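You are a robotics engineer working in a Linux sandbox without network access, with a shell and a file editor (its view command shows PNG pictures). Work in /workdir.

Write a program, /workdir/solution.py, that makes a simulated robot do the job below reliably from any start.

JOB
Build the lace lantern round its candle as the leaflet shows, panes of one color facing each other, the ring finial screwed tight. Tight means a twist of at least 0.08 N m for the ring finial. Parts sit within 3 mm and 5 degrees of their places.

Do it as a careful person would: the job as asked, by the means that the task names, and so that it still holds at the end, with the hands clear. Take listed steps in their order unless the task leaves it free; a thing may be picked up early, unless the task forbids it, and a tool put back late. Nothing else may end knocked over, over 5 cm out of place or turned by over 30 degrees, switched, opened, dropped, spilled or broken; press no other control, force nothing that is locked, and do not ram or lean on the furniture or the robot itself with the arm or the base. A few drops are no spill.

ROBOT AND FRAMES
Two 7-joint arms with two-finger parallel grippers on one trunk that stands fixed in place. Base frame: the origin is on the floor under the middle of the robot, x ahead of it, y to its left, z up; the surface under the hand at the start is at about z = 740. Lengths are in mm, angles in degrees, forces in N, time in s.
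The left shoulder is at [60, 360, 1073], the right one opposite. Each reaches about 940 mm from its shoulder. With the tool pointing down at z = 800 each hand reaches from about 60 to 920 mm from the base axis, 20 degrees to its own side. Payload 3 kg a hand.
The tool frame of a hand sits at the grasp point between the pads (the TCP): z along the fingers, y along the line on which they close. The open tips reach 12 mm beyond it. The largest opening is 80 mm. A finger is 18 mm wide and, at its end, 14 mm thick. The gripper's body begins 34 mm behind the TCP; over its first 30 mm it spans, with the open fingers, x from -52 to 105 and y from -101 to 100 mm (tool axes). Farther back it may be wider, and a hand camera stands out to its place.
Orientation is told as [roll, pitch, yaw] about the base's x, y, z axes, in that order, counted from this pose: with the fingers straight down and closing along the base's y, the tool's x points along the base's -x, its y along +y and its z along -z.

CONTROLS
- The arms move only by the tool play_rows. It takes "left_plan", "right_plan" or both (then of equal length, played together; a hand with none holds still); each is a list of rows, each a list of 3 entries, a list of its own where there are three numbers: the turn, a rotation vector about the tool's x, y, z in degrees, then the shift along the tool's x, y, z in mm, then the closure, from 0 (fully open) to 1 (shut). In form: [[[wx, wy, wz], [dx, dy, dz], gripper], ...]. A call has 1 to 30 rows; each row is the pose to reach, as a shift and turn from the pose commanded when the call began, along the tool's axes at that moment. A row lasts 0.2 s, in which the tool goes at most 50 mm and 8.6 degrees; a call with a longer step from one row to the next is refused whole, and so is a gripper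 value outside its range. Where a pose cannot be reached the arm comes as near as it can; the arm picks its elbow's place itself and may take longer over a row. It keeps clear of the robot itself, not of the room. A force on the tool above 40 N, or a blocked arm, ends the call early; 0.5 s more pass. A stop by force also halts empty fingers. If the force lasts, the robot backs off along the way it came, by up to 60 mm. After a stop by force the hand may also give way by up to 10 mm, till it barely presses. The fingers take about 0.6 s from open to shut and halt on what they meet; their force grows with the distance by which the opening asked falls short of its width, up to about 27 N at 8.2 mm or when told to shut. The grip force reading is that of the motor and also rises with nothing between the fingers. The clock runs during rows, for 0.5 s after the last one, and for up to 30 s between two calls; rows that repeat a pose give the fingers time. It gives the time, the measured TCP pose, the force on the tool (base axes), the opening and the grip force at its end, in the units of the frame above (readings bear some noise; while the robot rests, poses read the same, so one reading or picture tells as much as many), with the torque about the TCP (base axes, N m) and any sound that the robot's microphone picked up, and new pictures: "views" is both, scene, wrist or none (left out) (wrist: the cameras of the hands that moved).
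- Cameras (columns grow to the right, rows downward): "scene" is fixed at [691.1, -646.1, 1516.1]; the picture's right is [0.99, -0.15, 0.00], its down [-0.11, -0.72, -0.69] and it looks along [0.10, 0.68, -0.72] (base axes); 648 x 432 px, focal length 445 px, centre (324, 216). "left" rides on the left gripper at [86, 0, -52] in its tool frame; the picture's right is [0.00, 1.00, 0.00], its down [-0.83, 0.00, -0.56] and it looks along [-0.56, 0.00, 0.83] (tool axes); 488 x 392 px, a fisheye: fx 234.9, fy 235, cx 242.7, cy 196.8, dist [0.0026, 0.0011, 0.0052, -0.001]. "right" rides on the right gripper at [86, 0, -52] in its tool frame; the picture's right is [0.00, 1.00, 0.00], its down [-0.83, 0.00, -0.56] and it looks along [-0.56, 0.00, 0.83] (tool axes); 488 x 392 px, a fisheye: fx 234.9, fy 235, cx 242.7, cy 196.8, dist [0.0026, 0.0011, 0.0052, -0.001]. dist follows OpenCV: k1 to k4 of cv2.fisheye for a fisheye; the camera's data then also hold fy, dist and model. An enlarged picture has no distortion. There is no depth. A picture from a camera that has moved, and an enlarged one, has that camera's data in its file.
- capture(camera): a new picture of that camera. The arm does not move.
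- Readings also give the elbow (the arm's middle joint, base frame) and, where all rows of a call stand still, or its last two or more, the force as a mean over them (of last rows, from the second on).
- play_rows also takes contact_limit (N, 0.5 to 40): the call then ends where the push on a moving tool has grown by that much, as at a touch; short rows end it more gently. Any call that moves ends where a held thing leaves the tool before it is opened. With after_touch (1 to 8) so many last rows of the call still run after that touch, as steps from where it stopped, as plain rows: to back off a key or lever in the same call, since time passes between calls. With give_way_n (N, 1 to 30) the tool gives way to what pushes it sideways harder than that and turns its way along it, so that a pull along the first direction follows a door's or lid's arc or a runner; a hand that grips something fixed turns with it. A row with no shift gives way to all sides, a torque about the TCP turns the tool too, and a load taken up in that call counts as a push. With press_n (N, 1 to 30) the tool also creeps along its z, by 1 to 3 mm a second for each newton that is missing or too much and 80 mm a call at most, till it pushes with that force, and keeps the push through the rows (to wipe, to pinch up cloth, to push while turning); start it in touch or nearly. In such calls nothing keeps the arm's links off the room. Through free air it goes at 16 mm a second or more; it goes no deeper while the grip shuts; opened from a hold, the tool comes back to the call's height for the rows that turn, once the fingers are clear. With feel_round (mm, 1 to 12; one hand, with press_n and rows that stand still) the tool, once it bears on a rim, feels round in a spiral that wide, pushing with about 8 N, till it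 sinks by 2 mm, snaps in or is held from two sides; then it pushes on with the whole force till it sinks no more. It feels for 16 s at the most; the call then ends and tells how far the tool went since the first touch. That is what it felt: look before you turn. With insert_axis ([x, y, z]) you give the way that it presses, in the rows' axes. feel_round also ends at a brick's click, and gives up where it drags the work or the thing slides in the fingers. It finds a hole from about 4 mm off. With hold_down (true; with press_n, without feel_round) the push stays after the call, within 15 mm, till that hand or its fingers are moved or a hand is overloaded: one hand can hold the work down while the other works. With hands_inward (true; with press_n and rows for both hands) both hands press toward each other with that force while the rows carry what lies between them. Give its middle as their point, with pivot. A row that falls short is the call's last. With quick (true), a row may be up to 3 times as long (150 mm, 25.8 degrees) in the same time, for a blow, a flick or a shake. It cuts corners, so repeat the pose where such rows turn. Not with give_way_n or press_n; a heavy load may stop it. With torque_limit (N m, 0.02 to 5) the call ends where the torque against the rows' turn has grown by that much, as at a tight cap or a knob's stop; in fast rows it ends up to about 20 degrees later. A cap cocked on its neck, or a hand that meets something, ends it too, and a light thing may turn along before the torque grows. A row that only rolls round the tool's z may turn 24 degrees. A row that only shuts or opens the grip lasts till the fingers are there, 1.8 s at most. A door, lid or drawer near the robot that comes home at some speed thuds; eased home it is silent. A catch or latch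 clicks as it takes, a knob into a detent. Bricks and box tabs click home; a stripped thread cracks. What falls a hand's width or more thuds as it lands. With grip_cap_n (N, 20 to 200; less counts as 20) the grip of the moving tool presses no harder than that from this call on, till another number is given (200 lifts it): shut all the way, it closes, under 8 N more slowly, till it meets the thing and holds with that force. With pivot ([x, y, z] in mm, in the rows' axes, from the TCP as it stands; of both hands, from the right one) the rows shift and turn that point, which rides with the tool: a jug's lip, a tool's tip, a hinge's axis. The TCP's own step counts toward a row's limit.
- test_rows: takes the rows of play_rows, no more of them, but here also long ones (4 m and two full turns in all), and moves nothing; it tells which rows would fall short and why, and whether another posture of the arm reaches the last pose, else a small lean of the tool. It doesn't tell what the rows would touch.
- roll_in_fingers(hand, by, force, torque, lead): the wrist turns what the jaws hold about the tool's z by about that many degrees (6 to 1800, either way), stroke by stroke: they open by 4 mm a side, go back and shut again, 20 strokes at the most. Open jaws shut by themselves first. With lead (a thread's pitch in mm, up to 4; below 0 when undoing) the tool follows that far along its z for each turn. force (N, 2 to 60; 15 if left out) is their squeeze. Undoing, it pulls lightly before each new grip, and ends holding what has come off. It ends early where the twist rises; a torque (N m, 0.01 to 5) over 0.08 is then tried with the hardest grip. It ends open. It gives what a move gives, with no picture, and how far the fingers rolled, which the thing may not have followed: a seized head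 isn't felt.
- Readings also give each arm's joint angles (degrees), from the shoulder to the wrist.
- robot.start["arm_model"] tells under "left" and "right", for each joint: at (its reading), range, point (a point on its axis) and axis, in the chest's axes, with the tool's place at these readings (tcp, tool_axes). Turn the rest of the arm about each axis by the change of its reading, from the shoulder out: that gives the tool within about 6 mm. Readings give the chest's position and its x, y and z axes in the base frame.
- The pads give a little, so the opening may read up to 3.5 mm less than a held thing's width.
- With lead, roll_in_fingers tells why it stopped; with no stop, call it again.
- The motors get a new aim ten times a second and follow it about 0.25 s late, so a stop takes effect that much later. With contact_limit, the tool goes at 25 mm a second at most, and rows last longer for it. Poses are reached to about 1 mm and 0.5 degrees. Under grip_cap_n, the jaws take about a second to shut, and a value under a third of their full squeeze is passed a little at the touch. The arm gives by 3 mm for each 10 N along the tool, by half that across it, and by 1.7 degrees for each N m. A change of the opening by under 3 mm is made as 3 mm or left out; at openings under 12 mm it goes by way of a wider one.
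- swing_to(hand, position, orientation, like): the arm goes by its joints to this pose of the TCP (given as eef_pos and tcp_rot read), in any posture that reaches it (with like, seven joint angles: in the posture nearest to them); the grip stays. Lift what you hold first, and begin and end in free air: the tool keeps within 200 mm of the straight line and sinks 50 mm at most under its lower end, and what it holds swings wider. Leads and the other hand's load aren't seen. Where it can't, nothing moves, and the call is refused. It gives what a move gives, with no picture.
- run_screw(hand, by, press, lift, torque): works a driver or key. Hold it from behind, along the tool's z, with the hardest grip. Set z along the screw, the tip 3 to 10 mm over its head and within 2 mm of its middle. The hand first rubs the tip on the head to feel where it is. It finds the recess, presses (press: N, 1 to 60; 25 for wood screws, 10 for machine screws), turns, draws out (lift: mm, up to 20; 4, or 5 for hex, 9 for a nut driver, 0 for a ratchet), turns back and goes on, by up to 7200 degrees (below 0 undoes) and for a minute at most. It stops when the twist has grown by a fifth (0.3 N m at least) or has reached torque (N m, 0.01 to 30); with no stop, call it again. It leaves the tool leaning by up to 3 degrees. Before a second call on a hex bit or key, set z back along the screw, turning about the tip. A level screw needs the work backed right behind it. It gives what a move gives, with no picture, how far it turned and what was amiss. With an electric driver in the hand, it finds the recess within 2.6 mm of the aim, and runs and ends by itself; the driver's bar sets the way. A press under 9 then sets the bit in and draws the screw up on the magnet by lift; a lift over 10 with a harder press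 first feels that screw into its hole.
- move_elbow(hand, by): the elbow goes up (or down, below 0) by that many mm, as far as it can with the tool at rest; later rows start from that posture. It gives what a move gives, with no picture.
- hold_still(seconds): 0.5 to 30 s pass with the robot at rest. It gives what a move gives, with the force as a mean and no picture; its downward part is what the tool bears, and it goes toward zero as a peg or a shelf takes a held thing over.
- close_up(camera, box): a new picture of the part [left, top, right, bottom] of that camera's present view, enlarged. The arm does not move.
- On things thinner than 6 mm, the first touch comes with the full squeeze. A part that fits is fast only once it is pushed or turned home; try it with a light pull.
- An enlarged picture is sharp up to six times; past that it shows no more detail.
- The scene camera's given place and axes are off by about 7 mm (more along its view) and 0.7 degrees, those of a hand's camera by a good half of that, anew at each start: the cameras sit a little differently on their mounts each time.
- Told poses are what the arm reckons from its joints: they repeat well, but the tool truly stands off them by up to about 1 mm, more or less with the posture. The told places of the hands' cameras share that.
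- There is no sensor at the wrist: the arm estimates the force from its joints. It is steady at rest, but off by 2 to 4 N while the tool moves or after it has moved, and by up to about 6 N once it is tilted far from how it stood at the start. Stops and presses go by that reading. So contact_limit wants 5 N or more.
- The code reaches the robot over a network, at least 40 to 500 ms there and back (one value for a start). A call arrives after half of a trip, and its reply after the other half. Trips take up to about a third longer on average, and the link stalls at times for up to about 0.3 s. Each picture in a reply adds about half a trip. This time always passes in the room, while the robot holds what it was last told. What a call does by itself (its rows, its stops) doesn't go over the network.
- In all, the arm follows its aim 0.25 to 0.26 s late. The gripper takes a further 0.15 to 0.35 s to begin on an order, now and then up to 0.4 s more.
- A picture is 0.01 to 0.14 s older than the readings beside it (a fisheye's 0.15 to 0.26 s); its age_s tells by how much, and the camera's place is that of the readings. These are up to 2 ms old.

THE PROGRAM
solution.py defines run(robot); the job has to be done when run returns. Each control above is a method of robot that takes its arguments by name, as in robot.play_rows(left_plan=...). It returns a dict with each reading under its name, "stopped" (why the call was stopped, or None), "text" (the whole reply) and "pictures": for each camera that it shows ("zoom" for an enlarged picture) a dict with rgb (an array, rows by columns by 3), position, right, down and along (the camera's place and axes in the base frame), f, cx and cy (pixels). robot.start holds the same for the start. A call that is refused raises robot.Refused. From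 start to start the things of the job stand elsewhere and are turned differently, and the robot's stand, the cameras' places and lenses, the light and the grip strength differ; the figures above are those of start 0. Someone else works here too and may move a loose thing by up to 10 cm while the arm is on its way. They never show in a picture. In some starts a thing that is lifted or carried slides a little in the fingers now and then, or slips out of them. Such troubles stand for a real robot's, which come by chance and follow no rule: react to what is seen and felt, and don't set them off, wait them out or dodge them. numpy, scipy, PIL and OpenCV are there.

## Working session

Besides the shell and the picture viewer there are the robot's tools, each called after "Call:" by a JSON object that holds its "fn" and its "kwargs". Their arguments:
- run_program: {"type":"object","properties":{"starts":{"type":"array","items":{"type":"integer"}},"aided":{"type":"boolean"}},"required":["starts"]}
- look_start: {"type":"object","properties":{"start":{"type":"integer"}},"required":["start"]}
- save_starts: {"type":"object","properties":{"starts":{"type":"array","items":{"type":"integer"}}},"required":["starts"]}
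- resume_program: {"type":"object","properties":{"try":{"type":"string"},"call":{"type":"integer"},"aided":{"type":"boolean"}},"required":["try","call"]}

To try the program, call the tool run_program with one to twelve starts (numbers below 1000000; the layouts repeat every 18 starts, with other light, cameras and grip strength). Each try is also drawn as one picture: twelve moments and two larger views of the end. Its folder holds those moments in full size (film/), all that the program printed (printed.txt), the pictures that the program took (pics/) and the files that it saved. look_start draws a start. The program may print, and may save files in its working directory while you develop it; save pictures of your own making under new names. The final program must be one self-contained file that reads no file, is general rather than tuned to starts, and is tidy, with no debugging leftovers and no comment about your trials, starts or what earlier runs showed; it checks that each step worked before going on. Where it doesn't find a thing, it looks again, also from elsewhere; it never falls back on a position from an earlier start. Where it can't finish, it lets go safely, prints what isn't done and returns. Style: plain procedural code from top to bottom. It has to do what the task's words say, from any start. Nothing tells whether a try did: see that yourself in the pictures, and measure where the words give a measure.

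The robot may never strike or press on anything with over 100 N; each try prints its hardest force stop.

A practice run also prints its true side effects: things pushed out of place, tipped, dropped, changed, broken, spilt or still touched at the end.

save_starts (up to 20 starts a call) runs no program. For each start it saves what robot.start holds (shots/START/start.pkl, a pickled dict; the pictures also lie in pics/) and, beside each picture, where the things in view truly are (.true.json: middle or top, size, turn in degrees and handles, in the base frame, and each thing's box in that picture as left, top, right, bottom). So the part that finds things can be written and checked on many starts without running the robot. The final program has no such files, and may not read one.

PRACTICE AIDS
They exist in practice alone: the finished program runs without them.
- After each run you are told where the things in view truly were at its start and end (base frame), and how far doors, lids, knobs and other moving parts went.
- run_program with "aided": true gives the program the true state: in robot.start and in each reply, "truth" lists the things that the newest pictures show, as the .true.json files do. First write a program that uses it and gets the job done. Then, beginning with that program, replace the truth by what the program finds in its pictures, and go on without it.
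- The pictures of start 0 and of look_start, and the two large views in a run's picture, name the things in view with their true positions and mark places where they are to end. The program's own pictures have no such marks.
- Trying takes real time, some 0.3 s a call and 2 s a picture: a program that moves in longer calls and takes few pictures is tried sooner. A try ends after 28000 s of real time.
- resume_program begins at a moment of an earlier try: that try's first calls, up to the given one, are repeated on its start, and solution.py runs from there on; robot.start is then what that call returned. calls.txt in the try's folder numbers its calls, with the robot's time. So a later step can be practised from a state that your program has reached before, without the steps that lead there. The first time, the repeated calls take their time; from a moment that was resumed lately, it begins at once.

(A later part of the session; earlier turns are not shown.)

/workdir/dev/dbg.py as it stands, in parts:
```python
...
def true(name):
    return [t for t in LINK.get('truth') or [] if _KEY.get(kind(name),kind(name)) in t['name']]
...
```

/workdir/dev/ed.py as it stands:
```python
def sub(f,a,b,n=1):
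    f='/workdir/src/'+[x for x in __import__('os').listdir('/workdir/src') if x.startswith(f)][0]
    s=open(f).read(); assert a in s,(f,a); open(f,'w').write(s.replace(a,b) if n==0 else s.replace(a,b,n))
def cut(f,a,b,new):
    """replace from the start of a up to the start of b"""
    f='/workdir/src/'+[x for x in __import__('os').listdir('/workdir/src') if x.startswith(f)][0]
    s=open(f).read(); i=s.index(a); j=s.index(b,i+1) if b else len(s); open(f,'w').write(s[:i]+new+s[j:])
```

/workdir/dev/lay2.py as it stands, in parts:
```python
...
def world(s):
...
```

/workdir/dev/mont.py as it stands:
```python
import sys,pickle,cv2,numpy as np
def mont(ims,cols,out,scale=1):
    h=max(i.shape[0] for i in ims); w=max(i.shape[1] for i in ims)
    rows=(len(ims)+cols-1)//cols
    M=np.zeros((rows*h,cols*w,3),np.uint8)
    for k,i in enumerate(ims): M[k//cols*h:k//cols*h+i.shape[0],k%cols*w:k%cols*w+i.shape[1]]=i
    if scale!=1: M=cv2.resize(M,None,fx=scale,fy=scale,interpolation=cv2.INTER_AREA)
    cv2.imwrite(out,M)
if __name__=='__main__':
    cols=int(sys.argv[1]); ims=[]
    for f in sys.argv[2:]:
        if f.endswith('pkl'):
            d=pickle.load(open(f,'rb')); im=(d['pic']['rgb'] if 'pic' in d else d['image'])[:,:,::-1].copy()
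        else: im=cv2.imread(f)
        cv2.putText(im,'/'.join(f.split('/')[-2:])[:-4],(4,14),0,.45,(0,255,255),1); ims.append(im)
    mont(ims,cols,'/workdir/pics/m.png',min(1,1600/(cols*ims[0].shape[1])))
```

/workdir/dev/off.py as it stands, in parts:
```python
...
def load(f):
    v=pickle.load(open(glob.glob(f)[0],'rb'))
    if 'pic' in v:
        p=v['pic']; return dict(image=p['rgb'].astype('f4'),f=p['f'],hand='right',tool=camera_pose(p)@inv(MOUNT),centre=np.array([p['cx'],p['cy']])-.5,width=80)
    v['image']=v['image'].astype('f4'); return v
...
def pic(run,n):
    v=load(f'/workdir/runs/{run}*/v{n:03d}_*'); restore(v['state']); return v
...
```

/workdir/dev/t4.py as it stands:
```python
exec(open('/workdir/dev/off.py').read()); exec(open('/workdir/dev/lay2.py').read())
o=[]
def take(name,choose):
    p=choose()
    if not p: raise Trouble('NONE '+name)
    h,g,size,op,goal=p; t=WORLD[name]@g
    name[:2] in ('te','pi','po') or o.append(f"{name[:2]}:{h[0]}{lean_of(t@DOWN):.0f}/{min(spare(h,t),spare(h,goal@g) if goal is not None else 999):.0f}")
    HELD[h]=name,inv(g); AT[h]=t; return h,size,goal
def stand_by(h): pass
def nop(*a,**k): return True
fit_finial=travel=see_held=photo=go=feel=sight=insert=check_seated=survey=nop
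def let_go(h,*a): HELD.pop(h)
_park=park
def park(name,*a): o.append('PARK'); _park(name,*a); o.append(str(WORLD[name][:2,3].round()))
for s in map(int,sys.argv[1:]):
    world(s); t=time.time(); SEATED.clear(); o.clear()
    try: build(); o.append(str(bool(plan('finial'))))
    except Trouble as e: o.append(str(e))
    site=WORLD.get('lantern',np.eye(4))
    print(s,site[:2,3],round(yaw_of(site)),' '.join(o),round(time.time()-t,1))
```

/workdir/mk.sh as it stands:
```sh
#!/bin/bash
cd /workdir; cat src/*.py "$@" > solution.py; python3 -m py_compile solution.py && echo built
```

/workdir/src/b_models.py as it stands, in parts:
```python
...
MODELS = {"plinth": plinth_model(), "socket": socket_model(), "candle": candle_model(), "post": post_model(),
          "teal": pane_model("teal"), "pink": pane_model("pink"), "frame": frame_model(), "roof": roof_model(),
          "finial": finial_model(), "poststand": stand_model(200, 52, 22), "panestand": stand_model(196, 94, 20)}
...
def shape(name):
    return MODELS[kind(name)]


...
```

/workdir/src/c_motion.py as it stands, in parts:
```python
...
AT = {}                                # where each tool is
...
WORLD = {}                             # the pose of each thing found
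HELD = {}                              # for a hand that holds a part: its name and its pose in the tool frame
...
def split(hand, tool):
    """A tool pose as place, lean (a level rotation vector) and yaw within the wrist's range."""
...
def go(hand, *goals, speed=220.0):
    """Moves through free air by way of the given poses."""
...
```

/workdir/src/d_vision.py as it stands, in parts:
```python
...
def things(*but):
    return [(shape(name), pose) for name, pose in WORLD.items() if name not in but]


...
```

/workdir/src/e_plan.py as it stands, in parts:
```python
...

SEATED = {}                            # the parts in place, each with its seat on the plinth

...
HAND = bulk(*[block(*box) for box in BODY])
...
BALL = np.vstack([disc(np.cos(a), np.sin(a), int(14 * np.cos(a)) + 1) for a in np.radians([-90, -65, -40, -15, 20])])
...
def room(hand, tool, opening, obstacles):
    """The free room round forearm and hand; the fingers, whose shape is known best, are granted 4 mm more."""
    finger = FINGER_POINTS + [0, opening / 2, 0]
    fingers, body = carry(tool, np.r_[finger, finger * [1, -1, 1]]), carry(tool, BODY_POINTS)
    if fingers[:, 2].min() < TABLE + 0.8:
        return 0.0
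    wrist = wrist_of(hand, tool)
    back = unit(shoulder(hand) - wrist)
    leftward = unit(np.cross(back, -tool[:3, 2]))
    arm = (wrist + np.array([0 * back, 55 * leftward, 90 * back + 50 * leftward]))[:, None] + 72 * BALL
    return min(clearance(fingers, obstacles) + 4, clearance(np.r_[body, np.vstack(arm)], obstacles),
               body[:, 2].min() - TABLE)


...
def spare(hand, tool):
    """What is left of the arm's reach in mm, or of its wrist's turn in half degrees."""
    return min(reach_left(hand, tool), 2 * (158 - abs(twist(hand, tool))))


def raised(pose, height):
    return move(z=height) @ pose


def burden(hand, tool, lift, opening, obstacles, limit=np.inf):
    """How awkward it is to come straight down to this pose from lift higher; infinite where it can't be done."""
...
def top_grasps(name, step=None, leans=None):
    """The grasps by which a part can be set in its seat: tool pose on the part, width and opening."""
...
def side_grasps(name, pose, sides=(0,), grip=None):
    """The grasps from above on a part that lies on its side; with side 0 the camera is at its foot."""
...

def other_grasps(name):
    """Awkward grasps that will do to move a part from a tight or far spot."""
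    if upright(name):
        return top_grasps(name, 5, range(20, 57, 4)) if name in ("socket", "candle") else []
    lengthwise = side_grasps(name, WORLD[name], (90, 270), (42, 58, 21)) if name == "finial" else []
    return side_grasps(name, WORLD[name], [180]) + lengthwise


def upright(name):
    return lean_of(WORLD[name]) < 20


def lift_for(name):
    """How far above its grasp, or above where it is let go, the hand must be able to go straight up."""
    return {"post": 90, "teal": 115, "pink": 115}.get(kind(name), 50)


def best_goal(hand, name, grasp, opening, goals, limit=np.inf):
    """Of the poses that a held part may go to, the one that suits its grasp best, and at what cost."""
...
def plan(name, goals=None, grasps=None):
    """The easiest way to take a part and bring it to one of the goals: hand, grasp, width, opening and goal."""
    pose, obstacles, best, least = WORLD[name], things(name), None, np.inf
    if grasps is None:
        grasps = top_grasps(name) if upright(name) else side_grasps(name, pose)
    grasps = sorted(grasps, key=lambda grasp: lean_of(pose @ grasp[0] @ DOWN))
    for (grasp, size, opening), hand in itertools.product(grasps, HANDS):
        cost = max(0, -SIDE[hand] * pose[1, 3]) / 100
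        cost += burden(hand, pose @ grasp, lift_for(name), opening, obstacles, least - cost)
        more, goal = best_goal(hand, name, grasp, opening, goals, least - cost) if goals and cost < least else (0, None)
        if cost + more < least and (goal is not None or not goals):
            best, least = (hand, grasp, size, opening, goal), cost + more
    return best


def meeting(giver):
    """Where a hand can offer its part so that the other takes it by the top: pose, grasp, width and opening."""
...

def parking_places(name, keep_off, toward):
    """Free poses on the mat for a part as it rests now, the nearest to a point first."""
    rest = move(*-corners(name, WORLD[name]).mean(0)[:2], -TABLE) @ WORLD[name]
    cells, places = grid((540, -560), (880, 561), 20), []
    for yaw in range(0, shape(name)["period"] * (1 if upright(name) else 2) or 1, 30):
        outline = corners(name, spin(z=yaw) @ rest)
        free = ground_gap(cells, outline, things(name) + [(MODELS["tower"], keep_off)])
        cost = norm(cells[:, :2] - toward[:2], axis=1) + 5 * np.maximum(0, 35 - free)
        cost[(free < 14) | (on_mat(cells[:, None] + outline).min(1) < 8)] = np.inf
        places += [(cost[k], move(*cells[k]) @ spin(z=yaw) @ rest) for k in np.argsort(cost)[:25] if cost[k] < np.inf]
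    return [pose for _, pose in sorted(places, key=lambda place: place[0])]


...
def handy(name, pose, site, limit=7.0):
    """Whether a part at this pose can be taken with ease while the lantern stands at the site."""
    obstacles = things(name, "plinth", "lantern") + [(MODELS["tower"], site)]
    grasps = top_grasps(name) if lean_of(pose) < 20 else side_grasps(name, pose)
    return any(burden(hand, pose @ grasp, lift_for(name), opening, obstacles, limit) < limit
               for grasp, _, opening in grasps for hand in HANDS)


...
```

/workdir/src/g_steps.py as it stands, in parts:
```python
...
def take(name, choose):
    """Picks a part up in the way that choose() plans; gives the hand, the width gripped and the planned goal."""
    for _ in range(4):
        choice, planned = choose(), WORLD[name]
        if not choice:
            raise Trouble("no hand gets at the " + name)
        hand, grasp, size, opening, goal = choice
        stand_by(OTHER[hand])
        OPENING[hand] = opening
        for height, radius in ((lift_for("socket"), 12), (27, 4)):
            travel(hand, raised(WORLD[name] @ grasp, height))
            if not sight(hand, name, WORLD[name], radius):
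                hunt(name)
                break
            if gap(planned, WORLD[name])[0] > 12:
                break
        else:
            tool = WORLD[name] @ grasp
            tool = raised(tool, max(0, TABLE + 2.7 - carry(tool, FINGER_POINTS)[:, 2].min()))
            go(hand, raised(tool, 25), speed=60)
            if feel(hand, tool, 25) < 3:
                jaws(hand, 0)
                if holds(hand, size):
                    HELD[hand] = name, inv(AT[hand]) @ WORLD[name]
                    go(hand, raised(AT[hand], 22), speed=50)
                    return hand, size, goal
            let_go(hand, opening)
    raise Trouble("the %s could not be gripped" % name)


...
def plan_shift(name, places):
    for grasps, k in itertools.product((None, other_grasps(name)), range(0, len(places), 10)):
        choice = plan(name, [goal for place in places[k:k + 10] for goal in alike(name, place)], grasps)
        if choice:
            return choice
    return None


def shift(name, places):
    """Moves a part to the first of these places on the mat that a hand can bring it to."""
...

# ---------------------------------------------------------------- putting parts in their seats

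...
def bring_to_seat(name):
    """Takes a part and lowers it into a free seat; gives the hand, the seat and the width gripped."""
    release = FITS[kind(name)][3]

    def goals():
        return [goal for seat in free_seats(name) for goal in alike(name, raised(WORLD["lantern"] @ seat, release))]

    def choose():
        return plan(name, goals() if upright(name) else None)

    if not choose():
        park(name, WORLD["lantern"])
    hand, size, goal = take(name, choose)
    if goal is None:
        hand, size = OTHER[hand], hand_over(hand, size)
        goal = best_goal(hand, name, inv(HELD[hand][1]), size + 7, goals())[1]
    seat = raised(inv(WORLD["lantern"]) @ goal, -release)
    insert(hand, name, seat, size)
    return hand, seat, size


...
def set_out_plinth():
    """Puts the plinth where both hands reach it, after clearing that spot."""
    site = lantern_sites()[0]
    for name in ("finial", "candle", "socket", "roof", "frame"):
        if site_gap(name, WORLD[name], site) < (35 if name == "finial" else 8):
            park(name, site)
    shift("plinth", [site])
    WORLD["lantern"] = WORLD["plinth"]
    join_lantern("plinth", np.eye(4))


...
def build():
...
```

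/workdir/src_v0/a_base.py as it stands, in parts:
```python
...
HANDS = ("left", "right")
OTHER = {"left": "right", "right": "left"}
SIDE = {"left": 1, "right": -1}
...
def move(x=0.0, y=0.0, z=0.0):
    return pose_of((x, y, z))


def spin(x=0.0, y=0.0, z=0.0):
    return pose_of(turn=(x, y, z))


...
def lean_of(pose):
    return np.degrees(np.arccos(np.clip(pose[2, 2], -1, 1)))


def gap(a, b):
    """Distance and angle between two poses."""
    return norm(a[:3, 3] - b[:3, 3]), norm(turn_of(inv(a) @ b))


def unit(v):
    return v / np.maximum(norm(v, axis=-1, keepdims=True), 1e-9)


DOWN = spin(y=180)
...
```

```bash
cd /workdir/dev; cat > /tmp/e.py <<'EOF'
from ed import *
cut('e_','def other_grasps','def upright(','''def other_grasps(name):
    """Awkward grasps that will do to move a part from a tight or far spot."""
    if not upright(name):
        lengthwise = side_grasps(name, WORLD[name], (90, 270), (42, 58, 21)) if name == "finial" else []
        return side_grasps(name, WORLD[name], [180]) + lengthwise
    walls = [(spin(z=yaw) @ move(0, 22.2, 25) @ spin(x=-tip) @ spin(z=side) @ spin(y=lean) @ DOWN @ move(z=-6), 5.6, 22)
             for yaw, tip, side, lean in itertools.product(range(0, 360, 8), range(12, 31, 3), (0, 180), (0, -12, 12))]
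    leaning = top_grasps(name, 5, range(20, 57, 4))
    return {"socket": walls + leaning, "candle": leaning}.get(name, [])


def squared(grasp):
    """What becomes of a grasp from above once the pads have turned the part square to themselves."""
    tip = np.degrees(np.arcsin(grasp[2, 1])) if grasp[2, 2] < -0.7 else 0
    return grasp @ move(z=6) @ spin(x=tip) @ move(z=-6)


''')
sub('e_','''        more, goal = best_goal(hand, name, grasp, opening, goals, least - cost) if goals and cost < least else (0, None)
''','''        more, goal = 0, None
        if goals and cost < least:
            more, goal = best_goal(hand, name, squared(grasp), opening, goals, least - cost)
''')
sub('g_','''                    HELD[hand] = name, inv(AT[hand]) @ WORLD[name]
                    go(hand, raised''','''                    HELD[hand] = name, inv(squared(inv(WORLD[name]) @ AT[hand]))
                    go(hand, raised''')
EOF
PYTHONPATH=. python3 /tmp/e.py; cat > /tmp/a.py <<'EOF'
exec(open('/workdir/dev/off.py').read()); exec(open('/workdir/dev/lay2.py').read())
g=move(0,22.2,25)@spin(x=-20)@spin(z=180)@spin(y=12)@DOWN@move(z=-6); print(g,squared(g))
def options(name,grasps,hands=HANDS):
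    R=[]
    for g,size,op in grasps:
        for h in hands:
            t=WORLD[name]@g; sp=min(spare(h,t),spare(h,raised(t,50)))
            if sp<2: continue
            fr={k:min(room(h,raised(t,z),op,[(shape(k),WORLD[k])]) for z in (0,25,50)) for k in WORLD if k!=name and (k=='leaflet' or norm(WORLD[k][:2,3]-t[:2,3])<400)}
            k=min(fr,key=fr.get); R.append((min(fr[k],sp+3),h,size,round(lean_of(t@DOWN)),round(split(h,t)[6]),round(sp),k,round(float(fr[k]),1)))
    R.sort(reverse=True); return R[:4]
for s,n in ((13,'socket'),(5,'socket'),(14,'socket')):
    world(s); print(s,n,WORLD[n][:3,3]); del WORLD['finial']
    for r in options(n,other_grasps(n)): print('  ',r[1:])
EOF
time python3 /tmp/a.py;  (python3 t4.py 5 13 > /tmp/o1 2>&1 & python3 t4.py 11 14 > /tmp/o2 2>&1; wait; cat /tmp/o1 /tmp/o2)
```

```text
[[ 0.98 -0.    0.21 -1.25]
 [ 0.07 -0.94 -0.33 24.21]
 [ 0.2   0.34 -0.92 30.51]
 [ 0.    0.    0.    1.  ]] [[ 0.98  0.07  0.2  -1.17]
 [ 0.07 -1.    0.01 22.16]
 [ 0.2   0.01 -0.98 30.88]
 [ 0.    0.    0.    1.  ]]
13 socket [ 886. -106.  740.]
   ('right', 5.6, 24, -80, 15, 'panestand', 15.3)
   ('right', 5.6, 18, -86, 12, 'teal 1', 15.1)
   ('right', 5.6, 21, -86, 19, 'teal 0', 14.6)
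   ('right', 5.6, 27, -81, 22, 'plinth', 13.2)
5 socket [ 922. -137.  740.]
   ('right', 5.6, 27, -81, 8, 'plinth', 14.8)
   ('right', 5.6, 30, -89, 11, 'plinth', 9.1)
   ('right', 5.6, 27, -94, 6, 'plinth', 13.2)
   ('right', 5.6, 27, -89, 6, 'plinth', 14.8)
14 socket [ 937. -360.  740.]
   ('right', 5.6, 24, -96, 15, 'plinth', 20.5)
   ('right', 5.6, 24, -104, 13, 'plinth', 20.5)
   ('right', 5.6, 24, -102, 12, 'pink 1', 18.4)
   ('right', 5.6, 27, -96, 21, 'plinth', 14.8)
5 [696.  12.] 12 PARK fi:r12/112 [ 638. -191.] PARK ro:l10/34 [860. 400.] pl:l0/42 PARK so:r27/8 [ 800. -100.] so:r10/44 ca:l0/65 fr:l0/63 ro:l10/34 True 29.9
13 [664.  44.] 180 pl:l0/70 PARK fi:r12/15 [776. -79.] PARK [ 886. -106.] NONE socket 9.5
11 [ 648. -100.] -72 PARK fi:r0/84 [ 780. -254.] pl:r0/59 so:r30/39 PARK ca:l32/5 [860. 300.] ca:l10/33 fr:l0/83 ro:r0/160 True 23.6
14 [664. -36.] 90 PARK fr:l0/34 [840. 180.] pl:r0/53 so:r30/5 ca:l0/81 fr:l0/34 ro:r0/59 True 7.3
real	0m14.582s
user	0m14.972s
sys	0m0.144s
```

```bash
cd /workdir/dev; cat > /tmp/e.py <<'EOF'
from ed import *
sub('e_','''def parking_places(name, keep_off, toward):
    """Free poses on the mat for a part as it rests now, the nearest to a point first."""''','''def parking_places(name, keep_off):
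    """Free poses on the mat for a part as it rests now, the nearest first."""''')
sub('e_','things(name) + [(MODELS["tower"], keep_off)])','things(name) + keep_off)')
sub('e_','toward[:2]','WORLD[name][:2, 3]')
cut('g_','def park(','# ---------------------------------------------------------------- putting parts','''def park(name, site, keep_off=()):
    """Moves a part to where it is out of the lantern's way and easy to take later; tells whether it could."""
    places = parking_places(name, [(MODELS["tower"], site), *keep_off])
    for limit in (2.5, 7):
        easy = list(itertools.islice((place for place in places if handy(name, place, site, limit)), 40))
        if plan_shift(name, easy):
            shift(name, easy)
            return True
    return False


def unblock(name, site):
    """Moves away a neighbour that keeps the hands from a part; tells whether there was one."""
    grasps = usual_grasps(name) + other_grasps(name)
    for other in sorted(set(MOVABLE) & set(WORLD) - {name}, key=lambda other: gap(WORLD[other], WORLD[name])[0])[:3]:
        pose = WORLD.pop(other)
        choice = plan(name, None, grasps)
        WORLD[other] = pose
        if choice and park(other, site, [(HAND, WORLD[name] @ choice[1])]):
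            return True
    return False


''')
sub('e_','''def other_grasps(name):''','''def usual_grasps(name, pose=None):
    pose = WORLD[name] if pose is None else pose
    return top_grasps(name) if lean_of(pose) < 20 else side_grasps(name, pose)


def other_grasps(name):''')
sub('e_','''    if grasps is None:
        grasps = top_grasps(name) if upright(name) else side_grasps(name, pose)
    grasps = sorted(grasps, key''','''    grasps = sorted(usual_grasps(name) if grasps is None else grasps, key''')
sub('e_','''    grasps = top_grasps(name) if lean_of(pose) < 20 else side_grasps(name, pose)
    return any(burden(hand, pose @ grasp, lift_for(name), opening, obstacles, limit) < limit
               for grasp, _, opening in grasps for hand in HANDS)''','''    return any(burden(hand, pose @ grasp, lift_for(name), opening, obstacles, limit) < limit
               for grasp, _, opening in usual_grasps(name, pose) for hand in HANDS)''')
sub('e_','''SEATED = {} ''','''MOVABLE = ("finial", "candle", "socket", "roof", "frame")
SEATED = {} ''')
sub('g_','''    if not choose():
        park(name, WORLD["lantern"])
''','''    for _ in range(3):
        if choose() or not (park(name, WORLD["lantern"]) or unblock(name, WORLD["lantern"])):
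            break
''')
sub('g_','for name in ("finial", "candle", "socket", "roof", "frame"):','for name in MOVABLE:')
s=open('t4.py').read()
s=s.replace("fit_finial=travel=","travel=")
s=s.replace("def park(name,*a): o.append('PARK'); _park(name,*a); o.append(str(WORLD[name][:2,3].round()))","""def park(name,*a):
    o.append('PARK'); r=_park(name,*a); o.append(str(WORLD[name][:2,3].round()) if r else 'no'); return r
def hand_over(g,size):
    n=HELD[g][0]; m=meeting(g); HELD.pop(g); HELD[OTHER[g]]=n,inv(m[1]); return m[2]
def screw_tight(h,seat): return seat""")
s=s.replace("build(); o.append(str(bool(plan('finial'))))","build(); o.append('OK')")
open('t4.py','w').write(s)
EOF
PYTHONPATH=. python3 /tmp/e.py;  (python3 t4.py 1 13 > /tmp/o1 2>&1 & python3 t4.py 0 14 > /tmp/o2 2>&1; wait; cat /tmp/o1 /tmp/o2)
```

```text
1 [ 648. -100.] -72 pl:r0/64 PARK no so:r10/34 ca:l30/27 fr:l0/83 ro:r0/46 PARK fi:l24/50 [814. 164.] fi:l12/35 OK 17.0
13 [664.  44.] 180 pl:l0/70 PARK fi:r12/15 [776. -79.] PARK no PARK fi:r12/15 [ 616. -184.] PARK so:r21/8 [780. -80.] so:r0/28 ca:l0/121 fr:l0/101 ro:r0/77 fi:r0/209 OK 37.2
0 [656. -52.] -84 PARK fi:r0/38 [ 802. -190.] pl:r0/59 so:r30/35 ca:l0/39 PARK ro:r0/30 [ 680. -180.] fr:l0/113 ro:r0/132 fi:r0/38 OK 13.4
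14 [664. -36.] 90 PARK fr:l0/34 [840. 180.] pl:r0/53 so:r30/5 ca:l0/81 fr:l0/34 ro:r0/59 fi:r12/27 OK 6.3
```

```bash
cd /workdir; ./mk.sh dev/dbg.py
```

```text
built
```

Call:
{"fn": "run_program", "kwargs": {"starts": [1,13,11,14], "aided": true}}

```text
start 1: the program ran to its end; ended at 634 s after 347 calls; force stops 0; side effects: none; picture: runs/029_start1/film.png
truly, at the start (base frame, mm): lantern plinth middle [782.0, -78.0, 750.0], turned -79.0 degrees; candle socket middle [847.0, -219.0, 755.0], turned -72.0 degrees; votive candle middle [900.0, 195.0, 764.0], turned 59.0 degrees; grooved post middle [705.0, 131.0, 814.0], turned -111.0 degrees; grooved post middle [656.0, 149.0, 814.0], turned -111.0 degrees; grooved post middle [608.0, 168.0, 814.0], turned -111.0 degrees; grooved post middle [559.0, 187.0, 814.0], turned -111.0 degrees; pink lace pane middle [743.0, -420.0, 799.0], turned -77.0 degrees; teal lace pane middle [692.0, -431.0, 799.0], turned -77.0 degrees; teal lace pane middle [794.0, -408.0, 799.0], turned -77.0 degrees; pink lace pane middle [844.0, -396.0, 799.0], turned -77.0 degrees; crown frame middle [639.0, 34.0, 749.0], turned -74.0 degrees; lantern roof middle [692.0, -282.0, 770.0], turned -83.0 degrees; ring finial middle [812.0, 114.0, 747.0], turned -16.0 degrees; post stand middle [632.0, 159.0, 751.0], turned -21.0 degrees; pane stand middle [771.0, -413.0, 750.0], turned 13.0 degrees
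truly, at the end (base frame, mm): lantern plinth middle [648.0, -103.0, 750.0], turned -78.0 degrees; candle socket middle [648.0, -103.0, 761.0], turned -3.0 degrees; votive candle middle [648.0, -104.0, 774.0], turned -8.0 degrees; grooved post middle [681.0, -54.0, 814.0], turned 12.0 degrees; grooved post middle [599.0, -71.0, 814.0], turned 11.0 degrees; grooved post middle [616.0, -153.0, 814.0], turned 12.0 degrees; grooved post middle [698.0, -136.0, 814.0], turned -169.0 degrees; pink lace pane middle [607.0, -112.0, 814.0], turned -78.0 degrees; teal lace pane middle [640.0, -62.0, 814.0], turned 12.0 degrees; teal lace pane middle [657.0, -144.0, 814.0], turned 12.0 degrees; pink lace pane middle [689.0, -94.0, 814.0], turned -78.0 degrees; crown frame middle [648.0, -103.0, 879.0], turned 12.0 degrees; lantern roof middle [648.0, -104.0, 909.0], turned -168.0 degrees; ring finial middle [809.0, 87.0, 747.0], turned -21.0 degrees; post stand middle [632.0, 159.0, 751.0], turned -21.0 degrees; lace lantern leaflet middle [1029.0, -73.0, 873.0], turned -71.0 degrees
Not done: the finial could not be gripped

start 13: the program ran to its end; ended at 809 s after 492 calls; force stops 0; side effects: none; picture: runs/029_start13/film.png
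truly, at the start (base frame, mm): lantern plinth middle [742.0, 91.0, 750.0], turned -103.0 degrees; candle socket middle [886.0, -106.0, 755.0], turned 14.0 degrees; votive candle middle [568.0, 38.0, 764.0], turned -126.0 degrees; grooved post middle [722.0, 376.0, 814.0], turned -77.0 degrees; grooved post middle [672.0, 364.0, 814.0], turned -77.0 degrees; grooved post middle [621.0, 352.0, 814.0], turned -77.0 degrees; grooved post middle [571.0, 339.0, 814.0], turned -77.0 degrees; pink lace pane middle [751.0, -220.0, 799.0], turned -92.0 degrees; teal lace pane middle [699.0, -219.0, 799.0], turned -92.0 degrees; teal lace pane middle [803.0, -222.0, 799.0], turned -92.0 degrees; pink lace pane middle [855.0, -223.0, 799.0], turned -92.0 degrees; crown frame middle [603.0, 210.0, 749.0], turned -74.0 degrees; lantern roof middle [654.0, -88.0, 770.0], turned -88.0 degrees; ring finial middle [831.0, -34.0, 747.0], turned 100.0 degrees; post stand middle [647.0, 358.0, 751.0], turned 13.0 degrees; purple satin spool middle [499.0, 650.0, 774.0], turned 11.0 degrees
truly, at the end (base frame, mm): lantern plinth middle [665.0, 44.0, 750.0], turned -29.0 degrees; candle socket middle [664.0, 44.0, 761.0], turned -72.0 degrees; votive candle middle [664.0, 45.0, 774.0], turned 125.0 degrees; grooved post middle [721.0, 61.0, 814.0], turned 151.0 degrees; grooved post middle [648.0, 101.0, 814.0], turned 151.0 degrees; grooved post middle [681.0, -13.0, 814.0], turned 151.0 degrees; grooved post middle [608.0, 27.0, 814.0], turned 151.0 degrees; pink lace pane middle [702.0, 24.0, 814.0], turned 61.0 degrees; teal lace pane middle [685.0, 81.0, 814.0], turned 151.0 degrees; teal lace pane middle [644.0, 7.0, 814.0], turned 151.0 degrees; pink lace pane middle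 [628.0, 65.0, 814.0], turned 61.0 degrees; crown frame middle [664.0, 44.0, 879.0], turned -29.0 degrees; lantern roof middle [664.0, 44.0, 909.0], turned -120.0 degrees; ring finial middle [664.0, 44.0, 953.0], turned 70.0 degrees; post stand middle [647.0, 358.0, 751.0], turned 13.0 degrees; purple satin spool middle [499.0, 650.0, 774.0], turned 11.0 degrees

start 11: the program ran to its end; ended at 179 s after 82 calls; force stops 0; side effects: ln post1 is still touched; picture: runs/029_start11/film.png
truly, at the start (base frame, mm): lantern plinth middle [781.0, -76.0, 750.0], turned -99.0 degrees; candle socket middle [877.0, -278.0, 755.0], turned -97.0 degrees; votive candle middle [931.0, 212.0, 764.0], turned -78.0 degrees; grooved post middle [768.0, 141.0, 814.0], turned -98.0 degrees; grooved post middle [716.0, 148.0, 814.0], turned -98.0 degrees; grooved post middle [665.0, 154.0, 814.0], turned -98.0 degrees; grooved post middle [613.0, 161.0, 814.0], turned -98.0 degrees; pink lace pane middle [761.0, -413.0, 799.0], turned -93.0 degrees; teal lace pane middle [709.0, -411.0, 799.0], turned -93.0 degrees; teal lace pane middle [813.0, -415.0, 799.0], turned -93.0 degrees; pink lace pane middle [865.0, -418.0, 799.0], turned -93.0 degrees; crown frame middle [639.0, 34.0, 749.0], turned -74.0 degrees; lantern roof middle [656.0, -276.0, 770.0], turned 179.0 degrees; ring finial middle [605.0, -138.0, 747.0], turned -5.0 degrees; post stand middle [690.0, 151.0, 751.0], turned -8.0 degrees; purple satin spool middle [535.0, 473.0, 774.0], turned 11.0 degrees
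truly, at the end (base frame, mm): lantern plinth middle [649.0, -101.0, 750.0], turned -78.0 degrees; candle socket middle [649.0, -101.0, 761.0], turned 167.0 degrees; votive candle middle [931.0, 212.0, 764.0], turned -78.0 degrees; grooved post middle [768.0, 141.0, 814.0], turned -98.0 degrees; grooved post middle [718.0, 147.0, 814.0], turned -98.0 degrees; grooved post middle [665.0, 154.0, 814.0], turned -98.0 degrees; grooved post middle [613.0, 161.0, 814.0], turned -98.0 degrees; pink lace pane middle [761.0, -413.0, 799.0], turned -93.0 degrees; teal lace pane middle [709.0, -411.0, 799.0], turned -93.0 degrees; teal lace pane middle [813.0, -415.0, 799.0], turned -93.0 degrees; pink lace pane middle [865.0, -418.0, 799.0], turned -93.0 degrees; crown frame middle [639.0, 34.0, 749.0], turned -74.0 degrees; lantern roof middle [656.0, -276.0, 770.0], turned 179.0 degrees; ring finial middle [782.0, -222.0, 747.0], turned -124.0 degrees; post stand middle [690.0, 151.0, 751.0], turned -8.0 degrees; lace lantern leaflet middle [1049.0, -69.0, 873.0], turned -77.0 degrees
Not done: the left hand was stopped on its way: stopped in row 4 (left hand): the arm was blocked (forearm on something outside); the commanded pose is now the measured one

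start 14: the program ran to its end; ended at 613 s after 344 calls; force stops 0; side effects: none; picture: runs/029_start14/film.png
truly, at the start (base frame, mm): lantern plinth middle [749.0, -198.0, 750.0], turned -51.0 degrees; candle socket middle [937.0, -360.0, 755.0], turned -4.0 degrees; votive candle middle [730.0, 214.0, 764.0], turned 135.0 degrees; grooved post middle [742.0, 93.0, 814.0], turned -83.0 degrees; grooved post middle [690.0, 87.0, 814.0], turned -83.0 degrees; grooved post middle [639.0, 81.0, 814.0], turned -83.0 degrees; grooved post middle [587.0, 74.0, 814.0], turned -83.0 degrees; pink lace pane middle [741.0, -491.0, 799.0], turned -79.0 degrees; teal lace pane middle [690.0, -501.0, 799.0], turned -79.0 degrees; teal lace pane middle [792.0, -481.0, 799.0], turned -79.0 degrees; pink lace pane middle [843.0, -471.0, 799.0], turned -79.0 degrees; crown frame middle [640.0, -44.0, 749.0], turned -74.0 degrees; lantern roof middle [692.0, -353.0, 770.0], turned -83.0 degrees; ring finial middle [881.0, -265.0, 747.0], turned 97.0 degrees; green satin spool middle [514.0, 508.0, 774.0], turned 11.0 degrees; red satin spool middle [525.0, 455.0, 774.0], turned -169.0 degrees
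truly, at the end (base frame, mm): lantern plinth middle [664.0, -35.0, 750.0], turned 0.0 degrees; candle socket middle [665.0, -35.0, 761.0], turned 47.0 degrees; votive candle middle [665.0, -35.0, 774.0], turned -31.0 degrees; grooved post middle [706.0, -77.0, 814.0], turned 1.0 degrees; grooved post middle [706.0, 8.0, 814.0], turned -180.0 degrees; grooved post middle [622.0, 7.0, 814.0], turned 180.0 degrees; grooved post middle [622.0, -77.0, 814.0], turned -180.0 degrees; pink lace pane middle [623.0, -35.0, 814.0], turned -90.0 degrees; teal lace pane middle [664.0, -77.0, 814.0], turned 1.0 degrees; pink lace pane middle [706.0, -35.0, 814.0], turned -90.0 degrees; crown frame middle [665.0, -34.0, 879.0], turned -180.0 degrees; lantern roof middle [665.0, -35.0, 909.0], turned -90.0 degrees; ring finial middle [880.0, -263.0, 747.0], turned 94.0 degrees; pane stand middle [768.0, -486.0, 750.0], turned 11.0 degrees; lace lantern leaflet middle [1044.0, -88.0, 873.0], turned -84.0 degrees; purple satin spool middle [535.0, 402.0, 774.0], turned 11.0 degrees
Not done: the right hand was stopped on its way: stopped in row 5 (right hand): the held thing left the tool; the commanded pose is now the measured one
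```

```bash
cd /workdir; for d in runs/029*; do echo "## $d"; grep -e ===== -e TROUBLE -e STOP -e '== ' $d/log.txt | cut -c1-200 | tail -n 5; done
```

```text
## runs/029_start1
[321 587s] == park finial
[347 634s]   TROUBLE in take the finial could not be gripped
[347 634s]   TROUBLE in park the finial could not be gripped
[347 634s]   TROUBLE in fit_finial the finial could not be gripped
[347 634s]   TROUBLE in build the finial could not be gripped
## runs/029_start11
[82 178s]   TROUBLE in go the left hand was stopped on its way: stopped in row 4 (left hand): the arm was blocked (forearm on something outside); the commanded pose is now the measured one
[82 178s]   TROUBLE in take the left hand was stopped on its way: stopped in row 4 (left hand): the arm was blocked (forearm on something outside); the commanded pose is now the measured one
[82 178s]   TROUBLE in park the left hand was stopped on its way: stopped in row 4 (left hand): the arm was blocked (forearm on something outside); the commanded pose is now the measured one
[82 178s]   TROUBLE in fit_part the left hand was stopped on its way: stopped in row 4 (left hand): the arm was blocked (forearm on something outside); the commanded pose is now the measured one
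[82 178s]   TROUBLE in build the left hand was stopped on its way: stopped in row 4 (left hand): the arm was blocked (forearm on something outside); the commanded pose is now the measured one
## runs/029_start13
[340 576s] ===== roof real 827
[360 608s] ===== finial real 869
[368 621s] == hand over right
[379 643s] ===== handed real 915
[492 809s] ===== end real 1223
## runs/029_start14
[344 613s]   STOP play_rows stopped in row 5 (right hand): the held thing left the tool; the commanded pose is now the measured one [] [[-0.4, -1.1, 1.3], [1.3, 0.7, -2.3]]
[344 613s]   TROUBLE in go the right hand was stopped on its way: stopped in row 5 (right hand): the held thing left the tool; the commanded pose is now the measured one
[344 613s]   TROUBLE in take the right hand was stopped on its way: stopped in row 5 (right hand): the held thing left the tool; the commanded pose is now the measured one
[344 613s]   TROUBLE in fit_finial the right hand was stopped on its way: stopped in row 5 (right hand): the held thing left the tool; the commanded pose is now the measured one
[344 613s]   TROUBLE in build the right hand was stopped on its way: stopped in row 5 (right hand): the held thing left the tool; the commanded pose is now the measured one
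```

```bash
cd /workdir; grep -v photo runs/029_start1/log.txt | tail -n 22 | cut -c1-150; echo; tail -n 12 runs/029_start14/log.txt | cut -c1-150; echo; tail -n 12 runs/029_start11/log.txt | cut -c1-150; cd dev; python3 mont.py 3 $(ls ../runs/029_start1/v*.pkl | tail -n 3) $(ls ../runs/029_start14/v*.pkl | tail -n 2) $(ls ../runs/029_start11/film/*.png | tail -n 1)
```

```text
[318 584s]   feel left 0.4 F [0.2, -0.2, -0.3]
[319 586s]   jaws right 36 -> 35.9
[321 587s]   lantern 0.85 [ 646.64 -102.48  739.1 ] 11.7 err [-1.4  0.5 -0.9] yaw -0.3 tilt 0.0/0
[321 587s]   seated 0.9 [-0.2  0.1  0.  -0.1  0.1 -0.1] err [-1.3  1.7 -0.4] yaw -0.4 tilt 0.1/0
[321 587s] ===== finial real 810
[321 587s] == park finial
[325 604s]   refine finial share 0.64 sure 0.61 moved [2.2 1.2] err [-0.6  1.5  3.2] yaw 0.0 tilt 102.4/104
[327 607s]   refine finial share 0.82 sure 0.8 moved [0.9 1.5] err [-0.8  1.1  2.7] yaw -1.4 tilt 102.2/104
[329 610s]   feel left 1.3 F [0.0, 0.1, -0.2]
[330 612s]   jaws left 0 -> 17.2
[331 615s]   jaws left 58 -> 58.5
[335 618s]   refine finial share 0.65 sure 0.64 moved [12.8  0.3] err [-0.8  1.5  2.6] yaw 0.4 tilt 102.5/104
[337 620s]   refine finial share 0.66 sure 0.64 moved [0.4 0. ] err [-0.8  1.6  2.3] yaw 0.4 tilt 102.4/104
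[339 622s]   refine finial share 0.81 sure 0.78 moved [1.1 1.4] err [-0.5  1.4  1.6] yaw -0.7 tilt 101.7/104
[341 626s]   feel left 1.0 F [0.9, 0.6, 0.0]
[342 628s]   jaws left 0 -> 18.7
[343 630s]   jaws left 58 -> 57.7
[347 634s]   refine finial share 0.55 sure 0.54 moved [13.2  4.4] err [-0.3  3.   2.3] yaw -0.6 tilt 104.8/104
[347 634s]   TROUBLE in take the finial could not be gripped
[347 634s]   TROUBLE in park the finial could not be gripped
[347 634s]   TROUBLE in fit_finial the finial could not be gripped
[347 634s]   TROUBLE in build the finial could not be gripped

[336 599s] ===== finial real 816
[338 605s]  photo 105 sight r f 1042 track [-0.4  0.2 -0.8  0.2 -0.1 -0.1]
[338 605s]   refine finial share 0.98 sure 0.98 moved [2.5 1.7] err [-0.7  0.4  3.9] yaw 1.0 tilt 103.9/104
[340 607s]  photo 106 sight r f 1381 track [-0.2 -0.2  0.3  0.1  0.1 -0.1]
[340 607s]   refine finial share 0.97 sure 0.94 moved [1.5 0.7] err [0.9 0.3 3.7] yaw 0.7 tilt 103.7/104
[342 610s]   feel left 1.0 F [-0.1, -0.3, 0.7]
[343 611s]   jaws right 0 -> 19.2
[344 613s]   STOP play_rows stopped in row 5 (right hand): the held thing left the tool; the commanded pose is now the measured one [] [[-0.4, -1.1, 1
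[344 613s]   TROUBLE in go the right hand was stopped on its way: stopped in row 5 (right hand): the held thing left the tool; the commanded pose is n
[344 613s]   TROUBLE in take the right hand was stopped on its way: stopped in row 5 (right hand): the held thing left the tool; the commanded pose is
[344 613s]   TROUBLE in fit_finial the right hand was stopped on its way: stopped in row 5 (right hand): the held thing left the tool; the commanded p
[344 613s]   TROUBLE in build the right hand was stopped on its way: stopped in row 5 (right hand): the held thing left the tool; the commanded pose i

[77 147s]   lantern 1.0 [ 647.77 -100.5   739.47] 101.8 err [-1.2  0.5 -0.5] yaw -0.2 tilt 0.0/0
[77 147s]   seated 0.98 [-0.1  0.3  0.3 -0.2  0.1  0. ] err [-0.9  0.5 -0.2] yaw 4.8 tilt 0.2/0
[77 147s] ===== candle real 211
[77 147s] == park candle
[81 176s]  photo 34 sight l f 737 track [ 1.3 -0.6  0.1 -0.2 -0.2  0.2]
[81 176s]   refine candle share 0.98 sure 0.98 moved [6.3 0. ] err [ 1.1 -0.6 -0.5] yaw -9.1 tilt 0.0/0
[82 178s]   STOP play_rows stopped in row 4 (left hand): the arm was blocked (forearm on something outside); the commanded pose is now the measured on
[82 178s]   TROUBLE in go the left hand was stopped on its way: stopped in row 4 (left hand): the arm was blocked (forearm on something outside); the 
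[82 178s]   TROUBLE in take the left hand was stopped on its way: stopped in row 4 (left hand): the arm was blocked (forearm on something outside); th
[82 178s]   TROUBLE in park the left hand was stopped on its way: stopped in row 4 (left hand): the arm was blocked (forearm on something outside); th
[82 178s]   TROUBLE in fit_part the left hand was stopped on its way: stopped in row 4 (left hand): the arm was blocked (forearm on something outside)
[82 178s]   TROUBLE in build the left hand was stopped on its way: stopped in row 4 (left hand): the arm was blocked (forearm on something outside); t
```

View /workdir/pics/m.png

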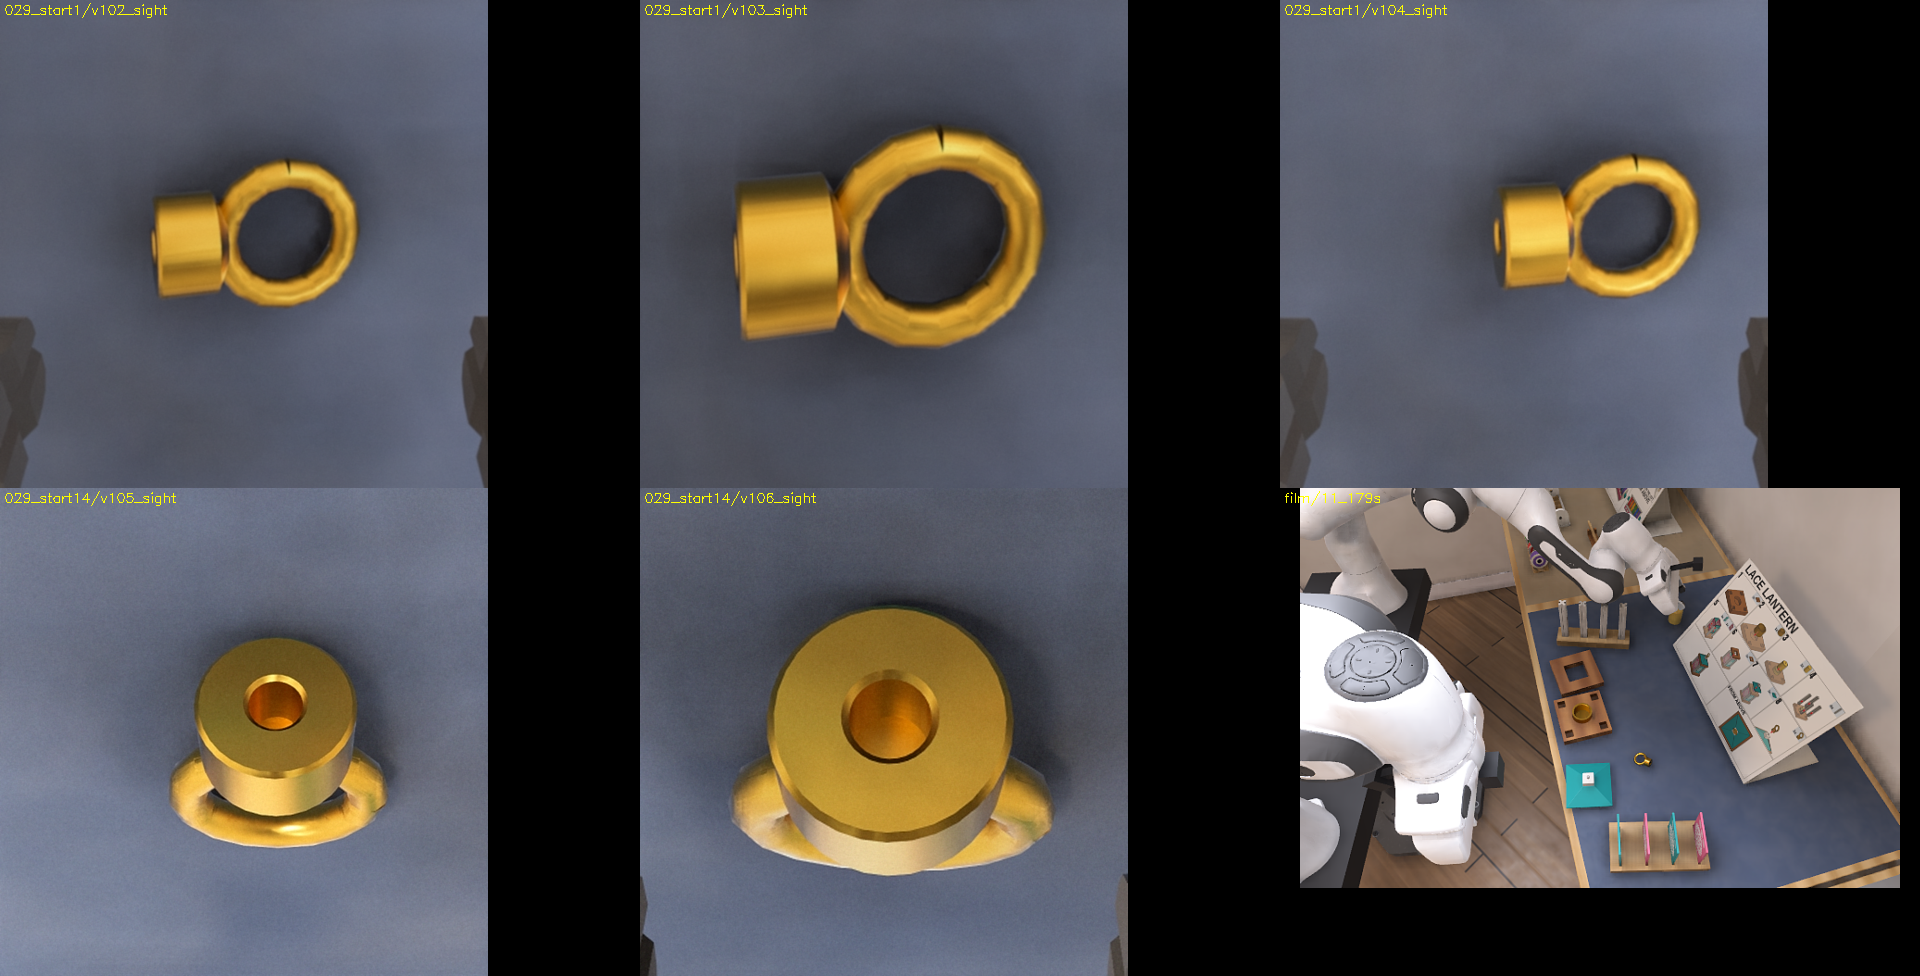

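```bash
cd /workdir/dev; cat > /tmp/e.py <<'EOF'
from ed import *
sub('e_','''    leftward = unit(np.cross(back, -tool[:3, 2]))
    arm = (wrist + np.array([0 * back, 55 * leftward, 90 * back + 50 * leftward]))[:, None] + 72 * BALL
''','''    inward = unit(np.cross(back, tool[:3, 2])) * SIDE[hand]
    arm = (wrist + np.array([0 * back, 65 * inward, 90 * back + 60 * inward]))[:, None] + 72 * BALL
''')
EOF
PYTHONPATH=. python3 /tmp/e.py; cat > /tmp/opt.py <<'EOF'
def options(name,grasps,hands=HANDS,n=4):
    R=[]
    for i,(g,size,op) in enumerate(grasps):
        for h in hands:
            t=WORLD[name]@g; sp=min(spare(h,t),spare(h,raised(t,50)))
            if sp<2: continue
            fr={k:min(room(h,raised(t,z),op,[(shape(k),WORLD[k])]) for z in (0,25,50)) for k in WORLD if k!=name and (k=='leaflet' or norm(WORLD[k][:2,3]-t[:2,3])<400)}
            k=min(fr,key=fr.get); R.append((min(fr[k],sp+3),i,h,size,round(lean_of(t@DOWN)),round(split(h,t)[6]),round(sp),k,round(float(fr[k]),1)))
    R.sort(reverse=True)
    for r in R[:n]: print('  ',r[1:])
EOF
cp /tmp/opt.py opt.py; cat > /tmp/a.py <<'EOF'
exec(open('/workdir/dev/off.py').read()); exec(open('/workdir/dev/lay2.py').read()); exec(open('/workdir/dev/opt.py').read())
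v=pic('029_start1',102); print(WORLD['finial'][:3,3],WORLD['finial'][:3,2],MODELS['leaflet']['corners'][:len(MODELS['leaflet']['corners'])//3,:2].T)
print([t for t in v['truth'] if 'leaflet' in t['name']])
options('finial',side_grasps('finial',WORLD['finial'],(0,180)),n=8)
world(11); options('candle',other_grasps('candle'))
G=[(spin(z=yaw)@move(0,0,38)@spin(x=tip)@spin(y=lean)@DOWN@move(z=-6),36.6,56) for yaw in range(0,360,8) for tip in (-24,-12,12,24) for lean in (-44,-36,-28,-20,-10,0,10,20,28,36,44)]
options('candle',G)
EOF
python3 /tmp/a.py; grep -h leaflet ../shots/1/pics/*.true.json | head -c 0; python3 - <<'EOF'
import json,glob
for f in glob.glob('/workdir/shots/1/pics/*.true.json'):
    for t in json.load(open(f))['things']:
        if 'lantern leaflet' in t['name']: print(t)
EOF
```

```text
[816.26 120.95 750.92] [-0.3  -0.93 -0.22] [[ 880.  880.  952.  996. 1012. 1016. 1096. 1096. 1068. 1064. 1040.  916.  888.]
 [ 100.   80. -144. -256. -296. -300. -300.  100.  156.  160.  160.  116.  104.]]
[{'name': 'lace lantern leaflet', 'centre': [1029.0, -73.0, 873.0], 'size': [420.0, 193.0, 265.0], 'yaw': -71.0, 'tilt': 0, 'foot_top_z': [740.0, 1005.0]}]
   (7, 'left', 19.6, 0, 72, 5, 'leaflet', -12.0)
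   (0, 'left', 19.6, 0, -108, 5, 'leaflet', -12.0)
   (8, 'left', 19.6, 12, 72, 3, 'leaflet', -12.7)
   (2, 'left', 19.6, 12, -108, 3, 'leaflet', -12.7)
   (9, 'left', 19.6, 12, 72, 3, 'leaflet', -13.0)
   (1, 'left', 19.6, 12, -108, 3, 'leaflet', -13.0)
   (185, 'left', 36.6, 36, -33, 4, 'post 3', 8.2)
   (184, 'left', 36.6, 40, -33, 9, 'plinth', 2.3)
   (164, 'left', 36.6, 40, -38, 6, 'plinth', 2.3)
   (935, 'left', 36.6, 40, -208, 9, 'post 3', 2.0)
   (1308, 'left', 36.6, 45, -201, 10, 'post 2', 12.7)
   (1351, 'left', 36.6, 38, -194, 6, 'post 3', 10.3)
   (1406, 'left', 36.6, 42, -182, 7, 'plinth', 8.2)
   (79, 'left', 36.6, 36, -76, 5, 'post 3', 7.6)
```

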